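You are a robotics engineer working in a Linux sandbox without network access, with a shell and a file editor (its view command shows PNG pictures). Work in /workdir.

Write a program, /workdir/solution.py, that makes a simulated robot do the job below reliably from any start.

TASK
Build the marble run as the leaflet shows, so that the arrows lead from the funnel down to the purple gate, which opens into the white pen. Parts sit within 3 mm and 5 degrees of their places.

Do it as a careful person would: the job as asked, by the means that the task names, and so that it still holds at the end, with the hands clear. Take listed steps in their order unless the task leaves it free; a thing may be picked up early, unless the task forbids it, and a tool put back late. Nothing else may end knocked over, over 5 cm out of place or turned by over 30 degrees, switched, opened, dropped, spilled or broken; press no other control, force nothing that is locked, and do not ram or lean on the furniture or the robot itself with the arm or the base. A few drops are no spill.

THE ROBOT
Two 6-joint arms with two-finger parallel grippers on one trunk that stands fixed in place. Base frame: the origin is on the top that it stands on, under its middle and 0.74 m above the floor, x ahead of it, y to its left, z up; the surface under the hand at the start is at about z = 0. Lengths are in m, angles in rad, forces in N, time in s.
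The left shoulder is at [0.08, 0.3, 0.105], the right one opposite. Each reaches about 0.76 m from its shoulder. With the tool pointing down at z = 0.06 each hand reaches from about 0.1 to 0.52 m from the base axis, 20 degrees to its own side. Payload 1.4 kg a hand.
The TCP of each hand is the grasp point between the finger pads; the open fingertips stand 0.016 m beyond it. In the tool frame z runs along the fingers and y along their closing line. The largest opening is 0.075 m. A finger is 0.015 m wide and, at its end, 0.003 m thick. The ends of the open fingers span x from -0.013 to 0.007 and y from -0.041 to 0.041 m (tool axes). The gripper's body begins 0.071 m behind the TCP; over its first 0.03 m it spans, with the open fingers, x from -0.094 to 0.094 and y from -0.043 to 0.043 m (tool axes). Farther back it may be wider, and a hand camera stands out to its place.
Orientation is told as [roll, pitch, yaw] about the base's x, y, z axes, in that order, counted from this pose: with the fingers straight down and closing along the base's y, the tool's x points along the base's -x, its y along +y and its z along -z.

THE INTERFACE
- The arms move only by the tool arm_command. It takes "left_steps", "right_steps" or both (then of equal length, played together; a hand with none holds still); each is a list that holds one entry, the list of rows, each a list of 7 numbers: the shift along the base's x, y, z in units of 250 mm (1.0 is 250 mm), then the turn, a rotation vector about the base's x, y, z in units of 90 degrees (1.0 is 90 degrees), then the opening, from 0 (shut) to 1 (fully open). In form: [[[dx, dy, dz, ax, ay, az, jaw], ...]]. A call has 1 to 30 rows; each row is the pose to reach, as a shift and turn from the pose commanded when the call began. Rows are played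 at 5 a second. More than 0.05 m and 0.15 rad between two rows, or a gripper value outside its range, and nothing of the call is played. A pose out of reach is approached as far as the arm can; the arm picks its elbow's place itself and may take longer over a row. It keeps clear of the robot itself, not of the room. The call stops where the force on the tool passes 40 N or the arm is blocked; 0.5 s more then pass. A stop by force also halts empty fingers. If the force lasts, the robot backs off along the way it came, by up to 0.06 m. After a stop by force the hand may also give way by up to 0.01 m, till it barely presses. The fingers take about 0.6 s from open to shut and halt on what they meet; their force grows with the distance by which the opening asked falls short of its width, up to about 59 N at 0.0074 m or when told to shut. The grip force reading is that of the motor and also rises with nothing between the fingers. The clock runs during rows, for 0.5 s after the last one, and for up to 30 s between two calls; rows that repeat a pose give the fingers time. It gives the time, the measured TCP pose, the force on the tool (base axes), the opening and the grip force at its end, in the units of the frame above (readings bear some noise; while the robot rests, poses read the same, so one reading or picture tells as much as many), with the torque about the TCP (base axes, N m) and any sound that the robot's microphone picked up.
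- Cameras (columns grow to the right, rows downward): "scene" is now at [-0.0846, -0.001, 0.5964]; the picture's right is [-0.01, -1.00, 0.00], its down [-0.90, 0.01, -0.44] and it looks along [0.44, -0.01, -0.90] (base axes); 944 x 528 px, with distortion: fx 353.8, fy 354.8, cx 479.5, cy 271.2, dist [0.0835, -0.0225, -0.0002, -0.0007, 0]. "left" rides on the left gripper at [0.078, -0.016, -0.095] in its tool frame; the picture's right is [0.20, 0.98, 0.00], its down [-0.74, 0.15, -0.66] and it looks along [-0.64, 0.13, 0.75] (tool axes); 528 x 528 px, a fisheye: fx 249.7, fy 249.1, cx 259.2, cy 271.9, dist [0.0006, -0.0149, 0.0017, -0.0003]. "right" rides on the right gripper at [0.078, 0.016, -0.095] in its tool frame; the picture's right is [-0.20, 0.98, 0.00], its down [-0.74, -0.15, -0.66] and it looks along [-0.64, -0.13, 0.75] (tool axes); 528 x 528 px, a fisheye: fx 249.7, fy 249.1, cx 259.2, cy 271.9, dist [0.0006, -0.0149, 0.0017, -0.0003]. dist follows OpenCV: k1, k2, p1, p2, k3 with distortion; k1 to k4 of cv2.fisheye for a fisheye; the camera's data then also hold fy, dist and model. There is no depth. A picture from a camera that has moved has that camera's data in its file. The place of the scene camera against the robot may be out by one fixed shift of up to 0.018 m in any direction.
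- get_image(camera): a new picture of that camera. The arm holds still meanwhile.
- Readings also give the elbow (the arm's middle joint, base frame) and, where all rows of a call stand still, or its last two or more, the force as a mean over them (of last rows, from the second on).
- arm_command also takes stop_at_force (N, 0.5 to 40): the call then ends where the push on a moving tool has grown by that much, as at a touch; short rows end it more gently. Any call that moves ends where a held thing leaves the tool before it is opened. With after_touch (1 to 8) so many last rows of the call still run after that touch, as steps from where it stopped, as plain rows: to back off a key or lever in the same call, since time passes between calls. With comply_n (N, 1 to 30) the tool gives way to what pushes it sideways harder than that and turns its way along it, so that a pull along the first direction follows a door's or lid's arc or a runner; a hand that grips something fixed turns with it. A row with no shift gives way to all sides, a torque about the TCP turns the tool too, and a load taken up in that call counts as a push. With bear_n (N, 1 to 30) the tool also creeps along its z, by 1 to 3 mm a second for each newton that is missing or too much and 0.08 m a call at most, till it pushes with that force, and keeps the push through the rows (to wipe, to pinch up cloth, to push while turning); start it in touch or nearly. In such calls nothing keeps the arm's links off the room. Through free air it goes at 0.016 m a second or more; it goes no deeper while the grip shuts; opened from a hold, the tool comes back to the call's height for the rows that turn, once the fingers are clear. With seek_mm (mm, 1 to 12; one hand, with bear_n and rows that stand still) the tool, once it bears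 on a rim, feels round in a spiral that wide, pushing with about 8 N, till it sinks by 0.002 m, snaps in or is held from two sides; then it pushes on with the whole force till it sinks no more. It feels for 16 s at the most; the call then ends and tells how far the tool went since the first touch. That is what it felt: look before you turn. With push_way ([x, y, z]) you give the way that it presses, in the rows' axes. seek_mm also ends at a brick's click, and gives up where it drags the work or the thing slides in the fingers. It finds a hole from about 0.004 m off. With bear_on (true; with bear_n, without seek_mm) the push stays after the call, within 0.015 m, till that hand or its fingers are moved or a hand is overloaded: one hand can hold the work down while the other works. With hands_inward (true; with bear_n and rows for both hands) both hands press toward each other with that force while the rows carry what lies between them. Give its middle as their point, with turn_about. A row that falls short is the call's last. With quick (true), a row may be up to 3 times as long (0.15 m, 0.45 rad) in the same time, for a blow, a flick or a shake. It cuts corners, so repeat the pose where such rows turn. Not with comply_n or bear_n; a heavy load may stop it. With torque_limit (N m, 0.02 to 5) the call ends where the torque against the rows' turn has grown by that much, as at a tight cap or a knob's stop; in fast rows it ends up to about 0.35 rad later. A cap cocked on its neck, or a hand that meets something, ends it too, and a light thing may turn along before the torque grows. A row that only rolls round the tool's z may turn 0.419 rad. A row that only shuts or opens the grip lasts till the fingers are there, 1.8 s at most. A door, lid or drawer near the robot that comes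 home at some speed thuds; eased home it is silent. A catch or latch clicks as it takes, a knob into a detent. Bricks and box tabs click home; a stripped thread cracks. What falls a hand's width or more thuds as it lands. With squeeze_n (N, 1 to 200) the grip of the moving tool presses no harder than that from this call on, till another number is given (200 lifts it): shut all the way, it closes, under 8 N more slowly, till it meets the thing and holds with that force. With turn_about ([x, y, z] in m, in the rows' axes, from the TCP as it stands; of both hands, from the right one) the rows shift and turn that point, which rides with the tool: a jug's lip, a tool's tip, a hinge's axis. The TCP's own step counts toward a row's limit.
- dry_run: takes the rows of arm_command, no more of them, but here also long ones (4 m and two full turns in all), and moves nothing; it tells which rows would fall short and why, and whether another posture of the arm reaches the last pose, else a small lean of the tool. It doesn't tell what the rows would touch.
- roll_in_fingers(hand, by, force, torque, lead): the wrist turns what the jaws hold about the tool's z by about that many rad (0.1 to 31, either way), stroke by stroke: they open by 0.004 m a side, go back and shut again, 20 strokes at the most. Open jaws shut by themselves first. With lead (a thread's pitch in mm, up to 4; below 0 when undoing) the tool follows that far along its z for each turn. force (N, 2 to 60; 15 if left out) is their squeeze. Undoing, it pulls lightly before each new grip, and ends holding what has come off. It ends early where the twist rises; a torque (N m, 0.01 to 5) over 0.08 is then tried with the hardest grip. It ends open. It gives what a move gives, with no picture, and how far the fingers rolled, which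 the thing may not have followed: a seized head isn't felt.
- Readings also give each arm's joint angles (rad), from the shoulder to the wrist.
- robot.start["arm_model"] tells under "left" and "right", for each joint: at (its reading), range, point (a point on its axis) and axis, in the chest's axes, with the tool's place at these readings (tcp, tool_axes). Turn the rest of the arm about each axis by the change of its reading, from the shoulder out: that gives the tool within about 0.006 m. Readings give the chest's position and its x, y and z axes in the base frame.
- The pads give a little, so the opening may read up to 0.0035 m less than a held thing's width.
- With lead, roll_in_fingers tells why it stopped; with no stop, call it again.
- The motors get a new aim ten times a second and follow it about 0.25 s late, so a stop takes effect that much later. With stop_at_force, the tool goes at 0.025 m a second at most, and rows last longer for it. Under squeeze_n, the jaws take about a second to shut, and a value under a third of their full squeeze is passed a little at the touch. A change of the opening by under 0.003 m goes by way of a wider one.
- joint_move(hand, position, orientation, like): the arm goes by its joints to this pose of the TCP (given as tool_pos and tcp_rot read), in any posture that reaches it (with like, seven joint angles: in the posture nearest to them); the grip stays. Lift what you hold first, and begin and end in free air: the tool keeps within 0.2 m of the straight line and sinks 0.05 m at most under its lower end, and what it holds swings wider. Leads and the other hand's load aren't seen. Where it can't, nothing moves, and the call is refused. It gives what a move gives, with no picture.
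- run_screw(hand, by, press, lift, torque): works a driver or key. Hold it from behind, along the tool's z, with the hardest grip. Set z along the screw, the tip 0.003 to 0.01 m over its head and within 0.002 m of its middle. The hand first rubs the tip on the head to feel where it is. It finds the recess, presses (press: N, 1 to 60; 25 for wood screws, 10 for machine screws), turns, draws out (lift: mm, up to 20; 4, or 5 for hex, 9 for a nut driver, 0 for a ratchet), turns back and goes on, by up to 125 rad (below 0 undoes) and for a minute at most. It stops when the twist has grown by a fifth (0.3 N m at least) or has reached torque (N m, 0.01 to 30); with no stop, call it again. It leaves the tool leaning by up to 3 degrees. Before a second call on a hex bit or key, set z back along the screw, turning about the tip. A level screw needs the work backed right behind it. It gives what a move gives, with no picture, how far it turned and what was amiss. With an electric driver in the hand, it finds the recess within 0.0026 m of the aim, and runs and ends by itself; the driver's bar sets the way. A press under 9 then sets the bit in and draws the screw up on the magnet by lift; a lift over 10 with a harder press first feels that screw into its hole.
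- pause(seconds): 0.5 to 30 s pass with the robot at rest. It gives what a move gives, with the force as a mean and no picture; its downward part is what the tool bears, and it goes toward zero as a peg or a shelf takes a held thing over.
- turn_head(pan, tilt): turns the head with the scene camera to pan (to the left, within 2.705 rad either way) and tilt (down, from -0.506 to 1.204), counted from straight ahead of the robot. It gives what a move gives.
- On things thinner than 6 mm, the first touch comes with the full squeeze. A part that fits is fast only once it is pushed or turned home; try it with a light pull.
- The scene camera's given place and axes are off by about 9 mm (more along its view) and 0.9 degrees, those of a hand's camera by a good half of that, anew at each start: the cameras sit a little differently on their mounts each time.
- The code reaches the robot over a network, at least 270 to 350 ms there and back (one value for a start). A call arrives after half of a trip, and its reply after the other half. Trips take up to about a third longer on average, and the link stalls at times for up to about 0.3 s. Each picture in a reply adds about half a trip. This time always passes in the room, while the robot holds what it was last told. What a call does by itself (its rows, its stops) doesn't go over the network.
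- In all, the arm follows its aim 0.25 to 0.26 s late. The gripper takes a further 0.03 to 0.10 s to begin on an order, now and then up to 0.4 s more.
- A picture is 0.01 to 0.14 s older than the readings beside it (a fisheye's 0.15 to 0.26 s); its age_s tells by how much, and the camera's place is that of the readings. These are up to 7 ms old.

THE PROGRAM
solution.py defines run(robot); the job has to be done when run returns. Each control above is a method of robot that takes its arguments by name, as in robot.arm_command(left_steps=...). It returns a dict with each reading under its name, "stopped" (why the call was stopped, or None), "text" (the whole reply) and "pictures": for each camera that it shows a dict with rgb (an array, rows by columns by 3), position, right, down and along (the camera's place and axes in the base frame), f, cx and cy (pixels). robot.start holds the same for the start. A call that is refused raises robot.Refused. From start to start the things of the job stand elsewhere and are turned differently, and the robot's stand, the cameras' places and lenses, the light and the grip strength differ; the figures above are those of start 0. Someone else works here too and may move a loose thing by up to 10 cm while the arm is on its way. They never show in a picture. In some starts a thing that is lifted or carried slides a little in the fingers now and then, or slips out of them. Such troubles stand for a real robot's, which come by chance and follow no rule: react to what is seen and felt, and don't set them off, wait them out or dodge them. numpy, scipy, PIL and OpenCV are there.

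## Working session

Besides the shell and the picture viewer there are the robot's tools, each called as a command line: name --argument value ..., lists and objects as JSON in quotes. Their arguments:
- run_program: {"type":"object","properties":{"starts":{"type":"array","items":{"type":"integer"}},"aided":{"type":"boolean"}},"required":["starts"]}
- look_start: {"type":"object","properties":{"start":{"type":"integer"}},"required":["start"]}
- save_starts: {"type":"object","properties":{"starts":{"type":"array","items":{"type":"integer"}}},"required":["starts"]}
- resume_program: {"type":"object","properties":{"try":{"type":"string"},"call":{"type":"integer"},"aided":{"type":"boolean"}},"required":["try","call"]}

Start 0 reads:
time: 0.0
left_tool_pos: [0.3969, 0.2954, 0.1125]
left_tcp_rot: [-0.009, 0.016, 0.004]
left_force: [0.0, -0.4, 0.3]
left_ft_torque: [-0.06, 0.03, -0.03]
left_grip_width: 0.0751
left_grasp_force: 0.1
left_joint angles: [0.009, 0.44, 0.0, 1.339, 1.379, 1.562, 0.01]
left_elbow: [0.1952, 0.2989, 0.3411]
right_tool_pos: [0.397, -0.2959, 0.119]
right_tcp_rot: [0.007, 0.031, 0.012]
right_force: [0.4, -0.7, -0.2]
right_ft_torque: [0.01, 0.01, 0.04]
right_grip_width: 0.0749
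right_grasp_force: 0.1
right_joint angles: [0.009, 0.459, 0.0, 1.288, 1.426, 1.564, -0.003]
right_elbow: [0.1988, -0.2988, 0.3425]
chest position: [-0.0001, 0.0, 0.1051]
chest axes: [[1.0, 0.0, 0.0], [0.0, 1.0, 0.0], [0.0, 0.0, 1.0]]
head pan, tilt: [-0.014, 1.117]
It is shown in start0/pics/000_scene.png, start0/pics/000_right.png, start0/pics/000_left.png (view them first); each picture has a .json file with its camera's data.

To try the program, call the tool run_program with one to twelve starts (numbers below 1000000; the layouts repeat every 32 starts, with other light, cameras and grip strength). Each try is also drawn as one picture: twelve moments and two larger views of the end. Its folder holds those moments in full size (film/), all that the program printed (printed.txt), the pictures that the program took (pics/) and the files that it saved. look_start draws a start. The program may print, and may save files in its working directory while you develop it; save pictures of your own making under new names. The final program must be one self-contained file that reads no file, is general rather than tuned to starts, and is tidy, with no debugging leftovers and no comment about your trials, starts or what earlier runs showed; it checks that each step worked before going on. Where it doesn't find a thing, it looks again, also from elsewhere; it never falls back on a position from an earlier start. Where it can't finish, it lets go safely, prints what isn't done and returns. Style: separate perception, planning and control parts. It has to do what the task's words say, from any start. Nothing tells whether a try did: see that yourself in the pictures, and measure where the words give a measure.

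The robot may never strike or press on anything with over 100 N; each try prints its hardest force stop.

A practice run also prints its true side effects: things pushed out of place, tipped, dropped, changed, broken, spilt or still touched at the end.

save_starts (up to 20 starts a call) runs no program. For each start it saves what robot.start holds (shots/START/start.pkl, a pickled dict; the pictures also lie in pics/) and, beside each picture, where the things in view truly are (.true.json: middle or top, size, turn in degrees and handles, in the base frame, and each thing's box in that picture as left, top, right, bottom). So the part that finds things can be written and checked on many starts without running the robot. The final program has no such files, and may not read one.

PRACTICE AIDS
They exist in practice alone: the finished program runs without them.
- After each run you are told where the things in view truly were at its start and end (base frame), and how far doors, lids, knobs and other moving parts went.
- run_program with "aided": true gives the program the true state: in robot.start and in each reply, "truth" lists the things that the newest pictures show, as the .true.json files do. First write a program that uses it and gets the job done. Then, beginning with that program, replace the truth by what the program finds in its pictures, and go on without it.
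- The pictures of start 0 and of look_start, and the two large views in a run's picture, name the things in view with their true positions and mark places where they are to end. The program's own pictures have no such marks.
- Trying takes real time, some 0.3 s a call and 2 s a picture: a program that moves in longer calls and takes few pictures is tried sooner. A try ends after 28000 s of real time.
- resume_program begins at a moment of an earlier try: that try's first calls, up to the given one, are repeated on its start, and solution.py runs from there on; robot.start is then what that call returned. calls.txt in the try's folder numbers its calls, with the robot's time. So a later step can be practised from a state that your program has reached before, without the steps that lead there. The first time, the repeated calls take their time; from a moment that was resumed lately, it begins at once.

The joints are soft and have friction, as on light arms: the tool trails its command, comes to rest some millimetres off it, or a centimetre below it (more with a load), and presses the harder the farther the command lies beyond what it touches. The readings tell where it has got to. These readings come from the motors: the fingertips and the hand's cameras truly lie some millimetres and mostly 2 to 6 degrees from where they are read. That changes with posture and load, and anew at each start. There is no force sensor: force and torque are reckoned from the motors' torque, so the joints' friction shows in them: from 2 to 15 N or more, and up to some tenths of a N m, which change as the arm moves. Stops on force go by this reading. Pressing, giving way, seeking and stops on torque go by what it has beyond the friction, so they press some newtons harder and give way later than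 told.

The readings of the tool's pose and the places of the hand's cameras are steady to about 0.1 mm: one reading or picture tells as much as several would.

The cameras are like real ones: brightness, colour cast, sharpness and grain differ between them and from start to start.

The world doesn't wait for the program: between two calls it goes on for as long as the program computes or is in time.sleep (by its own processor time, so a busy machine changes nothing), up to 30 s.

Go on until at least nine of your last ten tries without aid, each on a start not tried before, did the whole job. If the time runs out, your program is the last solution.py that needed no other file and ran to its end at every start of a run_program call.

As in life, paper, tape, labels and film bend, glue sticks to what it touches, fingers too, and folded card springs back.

```bash
cd /workdir; ls -laR . | head -50; cat start0/pics/*.json; nproc; free -g; python3 -c "import cv2, scipy, numpy; print(cv2.__version__, scipy.__version__, numpy.__version__)"; python3 --version
```

```text
.:
total 16
drwxr-xr-x  4 agent agent 4096 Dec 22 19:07 .
drwxr-xr-x 22 root  root  4096 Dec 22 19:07 ..
drwxr-xr-x  2 agent agent 4096 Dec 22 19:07 pics
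drwxr-xr-x  3 agent agent 4096 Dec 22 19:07 start0

./pics:
total 8
drwxr-xr-x 2 agent agent 4096 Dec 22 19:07 .
drwxr-xr-x 4 agent agent 4096 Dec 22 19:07 ..

./start0:
total 12
drwxr-xr-x 3 agent agent 4096 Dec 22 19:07 .
drwxr-xr-x 4 agent agent 4096 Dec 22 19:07 ..
drwxr-xr-x 2 agent agent 4096 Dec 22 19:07 pics

./start0/pics:
total 1256
drwxr-xr-x 2 agent agent   4096 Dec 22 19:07 .
drwxr-xr-x 3 agent agent   4096 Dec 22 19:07 ..
-rw-r--r-- 1 agent agent    275 Jan  1  1970 000_left.json
-rw-r--r-- 1 agent agent 337211 Jan  1  1970 000_left.png
-rw-r--r-- 1 agent agent    276 Jan  1  1970 000_right.json
-rw-r--r-- 1 agent agent 319998 Jan  1  1970 000_right.png
-rw-r--r-- 1 agent agent    280 Jan  1  1970 000_scene.json
-rw-r--r-- 1 agent agent 601607 Jan  1  1970 000_scene.png
{"position": [0.3203, 0.2799, 0.2089], "right": [-0.2049, 0.9788, -0.0056], "down": [0.7489, 0.1605, 0.643], "along": [0.6303, 0.1276, -0.7658], "f": 249.7, "cx": 259.2, "cy": 271.9, "fy": 249.1, "dist": [0.0006, -0.0149, 0.0017, -0.0003], "model": "fisheye", "age_s": 0.179}{"position": [0.3216, -0.2803, 0.2175], "right": [0.1912, 0.9816, -0.0005], "down": [0.761, -0.148, 0.6316], "along": [0.6199, -0.1211, -0.7753], "f": 249.7, "cx": 259.2, "cy": 271.9, "fy": 249.1, "dist": [0.0006, -0.0149, 0.0017, -0.0003], "model": "fisheye", "age_s": 0.242}{"position": [-0.0846, -0.001, 0.5964], "right": [-0.0143, -0.9999, 0.0], "down": [-0.8986, 0.0128, -0.4385], "along": [0.4385, -0.0063, -0.8987], "f": 353.8, "cx": 479.5, "cy": 271.2, "fy": 354.8, "dist": [0.0835, -0.0225, -0.0002, -0.0007, 0], "model": "radial", "age_s": 0.105}2
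               total        used        free      shared  buff/cache   available
Mem:               3           0           3           0           0           3
Swap:              0           0           0
4.12.0 1.16.1 2.3.5
Python 3.13.15
```

View /workdir/start0/pics/000_scene.png

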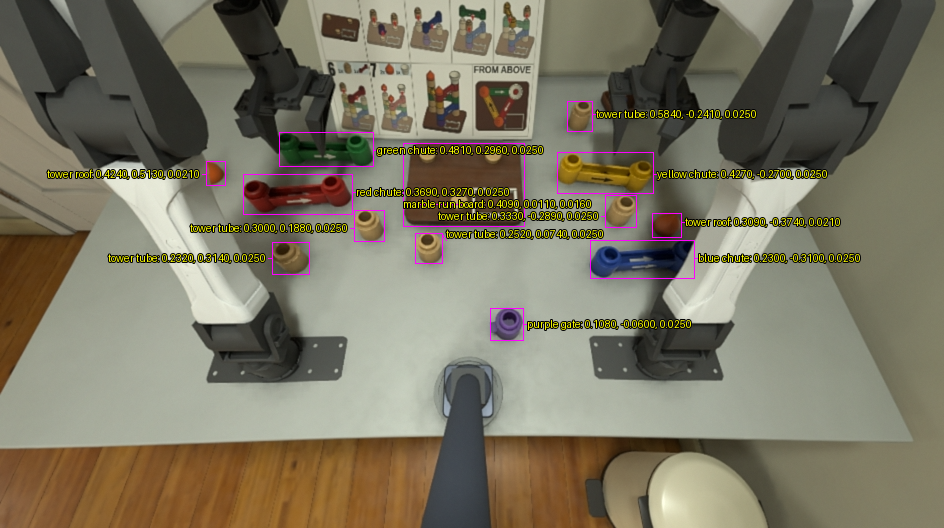

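View /workdir/start0/pics/000_left.png

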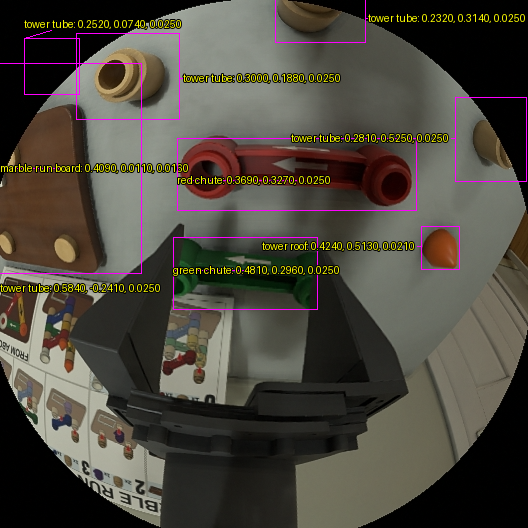

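View /workdir/start0/pics/000_right.png

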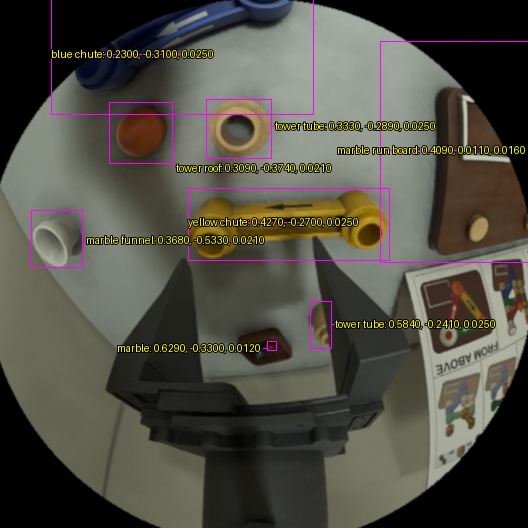

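save_starts --starts '[0,1,2,3,4,5,6,7,8,9,10,11,12,13,14,15]'

```text
shots/0: start.pkl, pics/000_scene.true.json, pics/000_right.true.json, pics/000_left.true.json
shots/1: start.pkl, pics/000_scene.true.json, pics/000_right.true.json, pics/000_left.true.json
shots/2: start.pkl, pics/000_scene.true.json, pics/000_right.true.json, pics/000_left.true.json
shots/3: start.pkl, pics/000_scene.true.json, pics/000_right.true.json, pics/000_left.true.json
shots/4: start.pkl, pics/000_scene.true.json, pics/000_right.true.json, pics/000_left.true.json
shots/5: start.pkl, pics/000_scene.true.json, pics/000_right.true.json, pics/000_left.true.json
shots/6: start.pkl, pics/000_scene.true.json, pics/000_right.true.json, pics/000_left.true.json
shots/7: start.pkl, pics/000_scene.true.json, pics/000_right.true.json, pics/000_left.true.json
shots/8: start.pkl, pics/000_scene.true.json, pics/000_right.true.json, pics/000_left.true.json
shots/9: start.pkl, pics/000_scene.true.json, pics/000_right.true.json, pics/000_left.true.json
shots/10: start.pkl, pics/000_scene.true.json, pics/000_right.true.json, pics/000_left.true.json
shots/11: start.pkl, pics/000_scene.true.json, pics/000_right.true.json, pics/000_left.true.json
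shots/12: start.pkl, pics/000_scene.true.json, pics/000_right.true.json, pics/000_left.true.json
shots/13: start.pkl, pics/000_scene.true.json, pics/000_right.true.json, pics/000_left.true.json
shots/14: start.pkl, pics/000_scene.true.json, pics/000_right.true.json, pics/000_left.true.json
shots/15: start.pkl, pics/000_scene.true.json, pics/000_right.true.json, pics/000_left.true.json
```

look_start --start 1

```text
time: 0.0
left_tool_pos: [0.3962, 0.296, 0.1162]
left_tcp_rot: [-0.007, 0.019, 0.003]
left_force: [0.4, -0.5, 0.1]
left_ft_torque: [0.03, 0.01, 0.01]
left_grip_width: 0.0747
left_grasp_force: 0.1
left_joint angles: [0.007, 0.442, 0.0, 1.323, 1.398, 1.564, 0.01]
left_elbow: [0.1937, 0.3021, 0.3425]
right_tool_pos: [0.3977, -0.2953, 0.1225]
right_tcp_rot: [0.009, 0.017, -0.005]
right_force: [-0.7, 0.2, -0.6]
right_ft_torque: [0.02, -0.02, -0.01]
right_grip_width: 0.075
right_grasp_force: 0.0
right_joint angles: [0.007, 0.447, 0.0, 1.288, 1.422, 1.562, 0.012]
right_elbow: [0.1941, -0.2952, 0.3412]
chest position: [0.0001, -0.0, 0.1051]
chest axes: [[1.0, 0.0, 0.0], [0.0, 1.0, 0.0], [0.0, 0.0, 1.0]]
head pan, tilt: [0.269, 1.042]
pictures: runs/002_start1/pics/000_scene.png, runs/002_start1/pics/000_right.png, runs/002_start1/pics/000_left.png
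```

```bash
cd /workdir; ls -R shots/0 runs; cat shots/0/pics/*.true.json; python3 -c "
import pickle
d=pickle.load(open('shots/0/start.pkl','rb'))
for k,v in d.items():
    if k=='pictures':
        for c,p in v.items(): print(c,{a:(b.shape if hasattr(b,'shape') and b.ndim>1 else b) for a,b in p.items()})
    else: print(k,repr(v))
"
```

```text
runs:
002_start1

runs/002_start1:
pics

runs/002_start1/pics:
000_left.json
000_left.png
000_right.json
000_right.png
000_scene.json
000_scene.png

shots/0:
pics
start.pkl

shots/0/pics:
000_left.json
000_left.png
000_left.true.json
000_right.json
000_right.png
000_right.true.json
000_scene.json
000_scene.png
000_scene.true.json
{"time_s": 0.0, "things": [{"name": "marble run board", "centre": [0.409, 0.011, 0.016], "size": [0.23, 0.195, 0.032], "yaw": -90.0, "tilt": 0, "foot_top_z": [0.0, 0.032], "box": [-18, 63, 141, 273]}, {"name": "purple gate", "centre": [0.108, -0.06, 0.025], "size": [0.051, 0.044, 0.049], "yaw": 97.0, "tilt": 0, "foot_top_z": [0.0, 0.049]}, {"name": "blue chute", "centre": [0.23, -0.31, 0.025], "size": [0.179, 0.044, 0.049], "yaw": -85.0, "tilt": 0, "foot_top_z": [0.0, 0.049]}, {"name": "green chute", "centre": [0.481, 0.296, 0.025], "size": [0.179, 0.044, 0.049], "yaw": -90.0, "tilt": 0, "foot_top_z": [0.0, 0.049], "box": [173, 237, 317, 309]}, {"name": "yellow chute", "centre": [0.427, -0.27, 0.025], "size": [0.179, 0.044, 0.049], "yaw": -99.0, "tilt": 0, "foot_top_z": [0.0, 0.049]}, {"name": "red chute", "centre": [0.369, 0.327, 0.025], "size": [0.179, 0.044, 0.049], "yaw": -83.0, "tilt": 0, "foot_top_z": [0.0, 0.049], "box": [177, 138, 416, 210]}, {"name": "tower tube", "centre": [0.252, 0.074, 0.025], "size": [0.044, 0.044, 0.049], "yaw": -151.0, "tilt": 0, "foot_top_z": [0.0, 0.049], "box": [24,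 38, 79, 94]}, {"name": "tower tube", "centre": [0.232, 0.314, 0.025], "size": [0.044, 0.044, 0.049], "yaw": -108.0, "tilt": 0, "foot_top_z": [0.0, 0.049], "box": [275, -4, 365, 42]}, {"name": "tower tube", "centre": [0.3, 0.188, 0.025], "size": [0.044, 0.044, 0.049], "yaw": -142.0, "tilt": 0, "foot_top_z": [0.0, 0.049], "box": [76, 33, 179, 119]}, {"name": "tower tube", "centre": [0.281, 0.525, 0.025], "size": [0.044, 0.044, 0.049], "yaw": -119.0, "tilt": 0, "foot_top_z": [0.0, 0.049], "box": [455, 97, 526, 181]}, {"name": "tower tube", "centre": [0.333, -0.289, 0.025], "size": [0.044, 0.044, 0.049], "yaw": 19.0, "tilt": 0, "foot_top_z": [0.0, 0.049]}, {"name": "tower tube", "centre": [0.584, -0.241, 0.025], "size": [0.044, 0.044, 0.049], "yaw": 7.0, "tilt": 0, "foot_top_z": [0.0, 0.049], "box": [-18, 270, -1, 302]}, {"name": "marble funnel", "centre": [0.368, -0.533, 0.021], "size": [0.059, 0.059, 0.042], "yaw": 22.0, "tilt": 0, "foot_top_z": [0.0, 0.042]}, {"name": "tower roof", "centre": [0.424, 0.513, 0.021], "size": [0.044, 0.044, 0.042], "yaw": 10.0, "tilt": 0, "foot_top_z": [0.0, 0.042], "box": [421, 226, 459, 269]}, {"name": "tower roof", "centre": [0.309, -0.374, 0.021], "size": [0.044, 0.044, 0.042], "yaw": -176.0, "tilt": 0, "foot_top_z": [0.0, 0.042]}, {"name": "marble", "centre": [0.629, -0.33, 0.012], "size": [0.014, 0.014, 0.014], "yaw": -90.0, "tilt": 0, "foot_top_z": [0.005, 0.019]}]}{"time_s": 0.0, "things": [{"name": "marble run board", "centre": [0.409, 0.011, 0.016], "size": [0.23, 0.195, 0.032], "yaw": -90.0, "tilt": 0, "foot_top_z": [0.0, 0.032], "box": [380, 41, 536, 262]}, {"name": "purple gate", "centre": [0.108, -0.06, 0.025], "size": [0.051, 0.044, 0.049], "yaw": 97.0, "tilt": 0, "foot_top_z": [0.0, 0.049]}, {"name": "blue chute", "centre": [0.23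, -0.31, 0.025], "size": [0.179, 0.044, 0.049], "yaw": -85.0, "tilt": 0, "foot_top_z": [0.0, 0.049], "box": [51, -3, 313, 114]}, {"name": "green chute", "centre": [0.481, 0.296, 0.025], "size": [0.179, 0.044, 0.049], "yaw": -90.0, "tilt": 0, "foot_top_z": [0.0, 0.049]}, {"name": "yellow chute", "centre": [0.427, -0.27, 0.025], "size": [0.179, 0.044, 0.049], "yaw": -99.0, "tilt": 0, "foot_top_z": [0.0, 0.049], "box": [188, 188, 389, 260]}, {"name": "red chute", "centre": [0.369, 0.327, 0.025], "size": [0.179, 0.044, 0.049], "yaw": -83.0, "tilt": 0, "foot_top_z": [0.0, 0.049]}, {"name": "tower tube", "centre": [0.252, 0.074, 0.025], "size": [0.044, 0.044, 0.049], "yaw": -151.0, "tilt": 0, "foot_top_z": [0.0, 0.049]}, {"name": "tower tube", "centre": [0.232, 0.314, 0.025], "size": [0.044, 0.044, 0.049], "yaw": -108.0, "tilt": 0, "foot_top_z": [0.0, 0.049]}, {"name": "tower tube", "centre": [0.3, 0.188, 0.025], "size": [0.044, 0.044, 0.049], "yaw": -142.0, "tilt": 0, "foot_top_z": [0.0, 0.049]}, {"name": "tower tube", "centre": [0.281, 0.525, 0.025], "size": [0.044, 0.044, 0.049], "yaw": -119.0, "tilt": 0, "foot_top_z": [0.0, 0.049]}, {"name": "tower tube", "centre": [0.333, -0.289, 0.025], "size": [0.044, 0.044, 0.049], "yaw": 19.0, "tilt": 0, "foot_top_z": [0.0, 0.049], "box": [206, 99, 271, 158]}, {"name": "tower tube", "centre": [0.584, -0.241, 0.025], "size": [0.044, 0.044, 0.049], "yaw": 7.0, "tilt": 0, "foot_top_z": [0.0, 0.049], "box": [310, 301, 331, 348]}, {"name": "marble funnel", "centre": [0.368, -0.533, 0.021], "size": [0.059, 0.059, 0.042], "yaw": 22.0, "tilt": 0, "foot_top_z": [0.0, 0.042], "box": [31, 210, 82, 267]}, {"name": "tower roof", "centre": [0.424, 0.513, 0.021], "size": [0.044, 0.044, 0.042], "yaw": 10.0, "tilt": 0, "foot_top_z": [0.0, 0.042]}, {"name":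 "tower roof", "centre": [0.309, -0.374, 0.021], "size": [0.044, 0.044, 0.042], "yaw": -176.0, "tilt": 0, "foot_top_z": [0.0, 0.042], "box": [109, 102, 172, 163]}, {"name": "marble", "centre": [0.629, -0.33, 0.012], "size": [0.014, 0.014, 0.014], "yaw": -90.0, "tilt": 0, "foot_top_z": [0.005, 0.019], "box": [267, 341, 276, 350]}]}{"time_s": 0.0, "things": [{"name": "marble run board", "centre": [0.409, 0.011, 0.016], "size": [0.23, 0.195, 0.032], "yaw": -90.0, "tilt": 0, "foot_top_z": [0.0, 0.032], "box": [403, 143, 524, 226]}, {"name": "purple gate", "centre": [0.108, -0.06, 0.025], "size": [0.051, 0.044, 0.049], "yaw": 97.0, "tilt": 0, "foot_top_z": [0.0, 0.049], "box": [490, 308, 523, 340]}, {"name": "blue chute", "centre": [0.23, -0.31, 0.025], "size": [0.179, 0.044, 0.049], "yaw": -85.0, "tilt": 0, "foot_top_z": [0.0, 0.049], "box": [590, 240, 694, 278]}, {"name": "green chute", "centre": [0.481, 0.296, 0.025], "size": [0.179, 0.044, 0.049], "yaw": -90.0, "tilt": 0, "foot_top_z": [0.0, 0.049], "box": [279, 132, 373, 166]}, {"name": "yellow chute", "centre": [0.427, -0.27, 0.025], "size": [0.179, 0.044, 0.049], "yaw": -99.0, "tilt": 0, "foot_top_z": [0.0, 0.049], "box": [557, 152, 653, 193]}, {"name": "red chute", "centre": [0.369, 0.327, 0.025], "size": [0.179, 0.044, 0.049], "yaw": -83.0, "tilt": 0, "foot_top_z": [0.0, 0.049], "box": [243, 174, 352, 214]}, {"name": "tower tube", "centre": [0.252, 0.074, 0.025], "size": [0.044, 0.044, 0.049], "yaw": -151.0, "tilt": 0, "foot_top_z": [0.0, 0.049], "box": [415, 233, 442, 263]}, {"name": "tower tube", "centre": [0.232, 0.314, 0.025], "size": [0.044, 0.044, 0.049], "yaw": -108.0, "tilt": 0, "foot_top_z": [0.0, 0.049], "box": [272, 242, 309, 274]}, {"name": "tower tube", "centre": [0.3, 0.188, 0.025], "size": [0.044, 0.044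, 0.049], "yaw": -142.0, "tilt": 0, "foot_top_z": [0.0, 0.049], "box": [354, 210, 384, 241]}, {"name": "tower tube", "centre": [0.281, 0.525, 0.025], "size": [0.044, 0.044, 0.049], "yaw": -119.0, "tilt": 0, "foot_top_z": [0.0, 0.049]}, {"name": "tower tube", "centre": [0.333, -0.289, 0.025], "size": [0.044, 0.044, 0.049], "yaw": 19.0, "tilt": 0, "foot_top_z": [0.0, 0.049], "box": [605, 195, 636, 227]}, {"name": "tower tube", "centre": [0.584, -0.241, 0.025], "size": [0.044, 0.044, 0.049], "yaw": 7.0, "tilt": 0, "foot_top_z": [0.0, 0.049], "box": [567, 101, 592, 131]}, {"name": "marble funnel", "centre": [0.368, -0.533, 0.021], "size": [0.059, 0.059, 0.042], "yaw": 22.0, "tilt": 0, "foot_top_z": [0.0, 0.042]}, {"name": "tower roof", "centre": [0.424, 0.513, 0.021], "size": [0.044, 0.044, 0.042], "yaw": 10.0, "tilt": 0, "foot_top_z": [0.0, 0.042], "box": [206, 161, 225, 185]}, {"name": "tower roof", "centre": [0.309, -0.374, 0.021], "size": [0.044, 0.044, 0.042], "yaw": -176.0, "tilt": 0, "foot_top_z": [0.0, 0.042], "box": [652, 213, 681, 237]}, {"name": "marble", "centre": [0.629, -0.33, 0.012], "size": [0.014, 0.014, 0.014], "yaw": -90.0, "tilt": 0, "foot_top_z": [0.005, 0.019]}]}stopped None
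text 'time: 0.0\nleft_tool_pos: [0.3969, 0.2954, 0.1125]\nleft_tcp_rot: [-0.009, 0.016, 0.004]\nleft_force: [0.0, -0.4, 0.3]\nleft_ft_torque: [-0.06, 0.03, -0.03]\nleft_grip_width: 0.0751\nleft_grasp_force: 0.1\nleft_joint angles: [0.009, 0.44, 0.0, 1.339, 1.379, 1.562, 0.01]\nleft_elbow: [0.1952, 0.2989, 0.3411]\nright_tool_pos: [0.397, -0.2959, 0.119]\nright_tcp_rot: [0.007, 0.031, 0.012]\nright_force: [0.4, -0.7, -0.2]\nright_ft_torque: [0.01, 0.01, 0.04]\nright_grip_width: 0.0749\nright_grasp_force: 0.1\nright_joint angles: [0.009, 0.459, 0.0, 1.288, 1.426, 1.564, -0.003]\nright_elbow: [0.1988, -0.2988, 0.3425]\nchest position: [-0.0001, 0.0, 0.1051]\nchest axes: [[1.0, 0.0, 0.0], [0.0, 1.0, 0.0], [0.0, 0.0, 1.0]]\nhead pan, tilt: [-0.014, 1.117]'
time 0.0
left_tool_pos [0.3969, 0.2954, 0.1125]
left_tcp_rot [-0.009, 0.016, 0.004]
left_force [0.0, -0.4, 0.3]
left_ft_torque [-0.06, 0.03, -0.03]
left_grip_width 0.0751
left_grasp_force 0.1
left_joint angles [0.009, 0.44, 0.0, 1.339, 1.379, 1.562, 0.01]
left_elbow [0.1952, 0.2989, 0.3411]
right_tool_pos [0.397, -0.2959, 0.119]
right_tcp_rot [0.007, 0.031, 0.012]
right_force [0.4, -0.7, -0.2]
right_ft_torque [0.01, 0.01, 0.04]
right_grip_width 0.0749
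right_grasp_force 0.1
right_joint angles [0.009, 0.459, 0.0, 1.288, 1.426, 1.564, -0.003]
right_elbow [0.1988, -0.2988, 0.3425]
chest position [-0.0001, 0.0, 0.1051]
chest axes [[1.0, 0.0, 0.0], [0.0, 1.0, 0.0], [0.0, 0.0, 1.0]]
head pan, tilt [-0.014, 1.117]
scene {'position': array([-0.0846, -0.001 ,  0.5964]), 'right': array([-0.0143, -0.9999,  0.    ]), 'down': array([-0.8986,  0.0128, -0.4385]), 'along': array([ 0.4385, -0.0063, -0.8987]), 'f': 353.8, 'cx': 479.5, 'cy': 271.2, 'fy': 354.8, 'dist': array([ 0.0835, -0.0225, -0.0002, -0.0007,  0.    ]), 'model': 'radial', 'age_s': 0.105, 'rgb': (528, 944, 3)}
right {'position': array([ 0.3216, -0.2803,  0.2175]), 'right': array([ 1.912e-01,  9.816e-01, -5.000e-04]), 'down': array([ 0.761 , -0.148 ,  0.6316]), 'along': array([ 0.6199, -0.1211, -0.7753]), 'f': 249.7, 'cx': 259.2, 'cy': 271.9, 'fy': 249.1, 'dist': array([ 0.0006, -0.0149,  0.0017, -0.0003]), 'model': 'fisheye', 'age_s': 0.242, 'rgb': (528, 528, 3)}
left {'position': array([0.3203, 0.2799, 0.2089]), 'right': array([-0.2049,  0.9788, -0.0056]), 'down': array([0.7489, 0.1605, 0.643 ]), 'along': array([ 0.6303,  0.1276, -0.7658]), 'f': 249.7, 'cx': 259.2, 'cy': 271.9, 'fy': 249.1, 'dist': array([ 0.0006, -0.0149,  0.0017, -0.0003]), 'model': 'fisheye', 'age_s': 0.179, 'rgb': (528, 528, 3)}
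arm_model {'left': {'at': [0.0082, 0.44035, 0.0, 1.33814, 1.37898, 1.56242, 0.01134], 'range': [[-2.58309, 3.01942], [-1.53589, 2.05949], [0.0, 0.0], [0.03491, 3.05433], [-1.53589, 1.53589], [0.03491, 3.10669], [-2.05949, 2.05949]], 'point': [[0.06, 0.3, -0.0409], [0.08, 0.2998, 0.0], [0.08, 0.2998, 0.0], [0.1925, 0.2989, 0.2388], [0.4446, 0.2968, 0.247], [0.483, 0.2965, 0.1724], [0.4429, 0.2965, 0.1377]], 'axis': [[0.0, 0.0, -1.0], [0.0083, 1.0, 0.0], [0.0, 0.0, 0.0], [0.0083, 1.0, 0.0], [0.0083, 1.0, 0.0], [0.9998, -0.0083, -0.0159], [0.016, 0.0083, 0.9998]], 'slides': [False, False, False, False, False, False, False], 'tcp': [0.3968, 0.2953, 0.0075], 'tool_axes': [[-0.9999, -0.003, 0.016], [-0.0031, 1.0, -0.0083], [-0.016, -0.0083, -0.9998]]}, 'right': {'at': [0.00908, 0.45867, 0.0, 1.28858, 1.42611, 1.56382, -0.00367], 'range': [[-2.58309, 3.01942], [-1.53589, 2.05949], [0.0, 0.0], [0.03491, 3.05433], [-1.53589, 1.53589], [0.03491, 3.10669], [-2.05949, 2.05949]], 'point': [[0.06, -0.3, -0.0409], [0.08, -0.2998, 0.0], [0.08, -0.2998, 0.0], [0.1969, -0.2987, 0.2367], [0.4486, -0.2964, 0.2528], [0.4857, -0.2961, 0.1776], [0.4451, -0.2963, 0.1436]], 'axis': [[0.0, 0.0, 1.0], [-0.0091, 1.0, 0.0], [0.0, 0.0, 0.0], [-0.0091, 1.0, 0.0], [-0.0091, 1.0, 0.0], [-0.9995, -0.0091, 0.0318], [-0.0319, 0.0066, -0.9995]], 'slides': [False, False, False, False, False, False, False], 'tcp': [0.397, -0.2959, 0.014], 'tool_axes': [[-0.9994, -0.0128, 0.0318], [-0.0125, 0.9999, 0.0071], [-0.0319, 0.0066, -0.9995]]}}
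```

View /workdir/runs/002_start1/pics/000_scene.png

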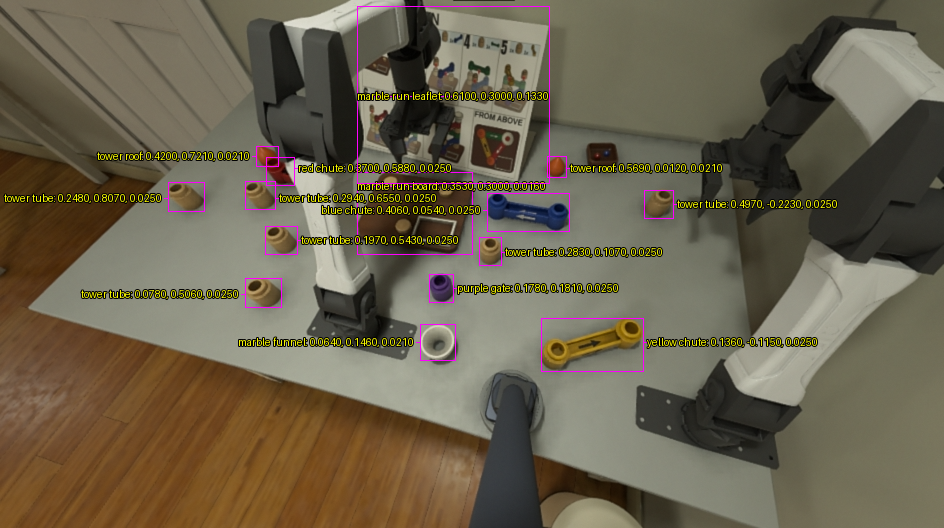

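save_starts --starts '[16,17,18,19,20,21,22,23,24,25,26,27,28,29,30,31]'

```text
shots/16: start.pkl, pics/000_scene.true.json, pics/000_right.true.json, pics/000_left.true.json
shots/17: start.pkl, pics/000_scene.true.json, pics/000_right.true.json, pics/000_left.true.json
shots/18: start.pkl, pics/000_scene.true.json, pics/000_right.true.json, pics/000_left.true.json
shots/19: start.pkl, pics/000_scene.true.json, pics/000_right.true.json, pics/000_left.true.json
shots/20: start.pkl, pics/000_scene.true.json, pics/000_right.true.json, pics/000_left.true.json
shots/21: start.pkl, pics/000_scene.true.json, pics/000_right.true.json, pics/000_left.true.json
shots/22: start.pkl, pics/000_scene.true.json, pics/000_right.true.json, pics/000_left.true.json
shots/23: start.pkl, pics/000_scene.true.json, pics/000_right.true.json, pics/000_left.true.json
shots/24: start.pkl, pics/000_scene.true.json, pics/000_right.true.json, pics/000_left.true.json
shots/25: start.pkl, pics/000_scene.true.json, pics/000_right.true.json, pics/000_left.true.json
shots/26: start.pkl, pics/000_scene.true.json, pics/000_right.true.json, pics/000_left.true.json
shots/27: start.pkl, pics/000_scene.true.json, pics/000_right.true.json, pics/000_left.true.json
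shots/28: start.pkl, pics/000_scene.true.json, pics/000_right.true.json, pics/000_left.true.json
shots/29: start.pkl, pics/000_scene.true.json, pics/000_right.true.json, pics/000_left.true.json
shots/30: start.pkl, pics/000_scene.true.json, pics/000_right.true.json, pics/000_left.true.json
shots/31: start.pkl, pics/000_scene.true.json, pics/000_right.true.json, pics/000_left.true.json
```

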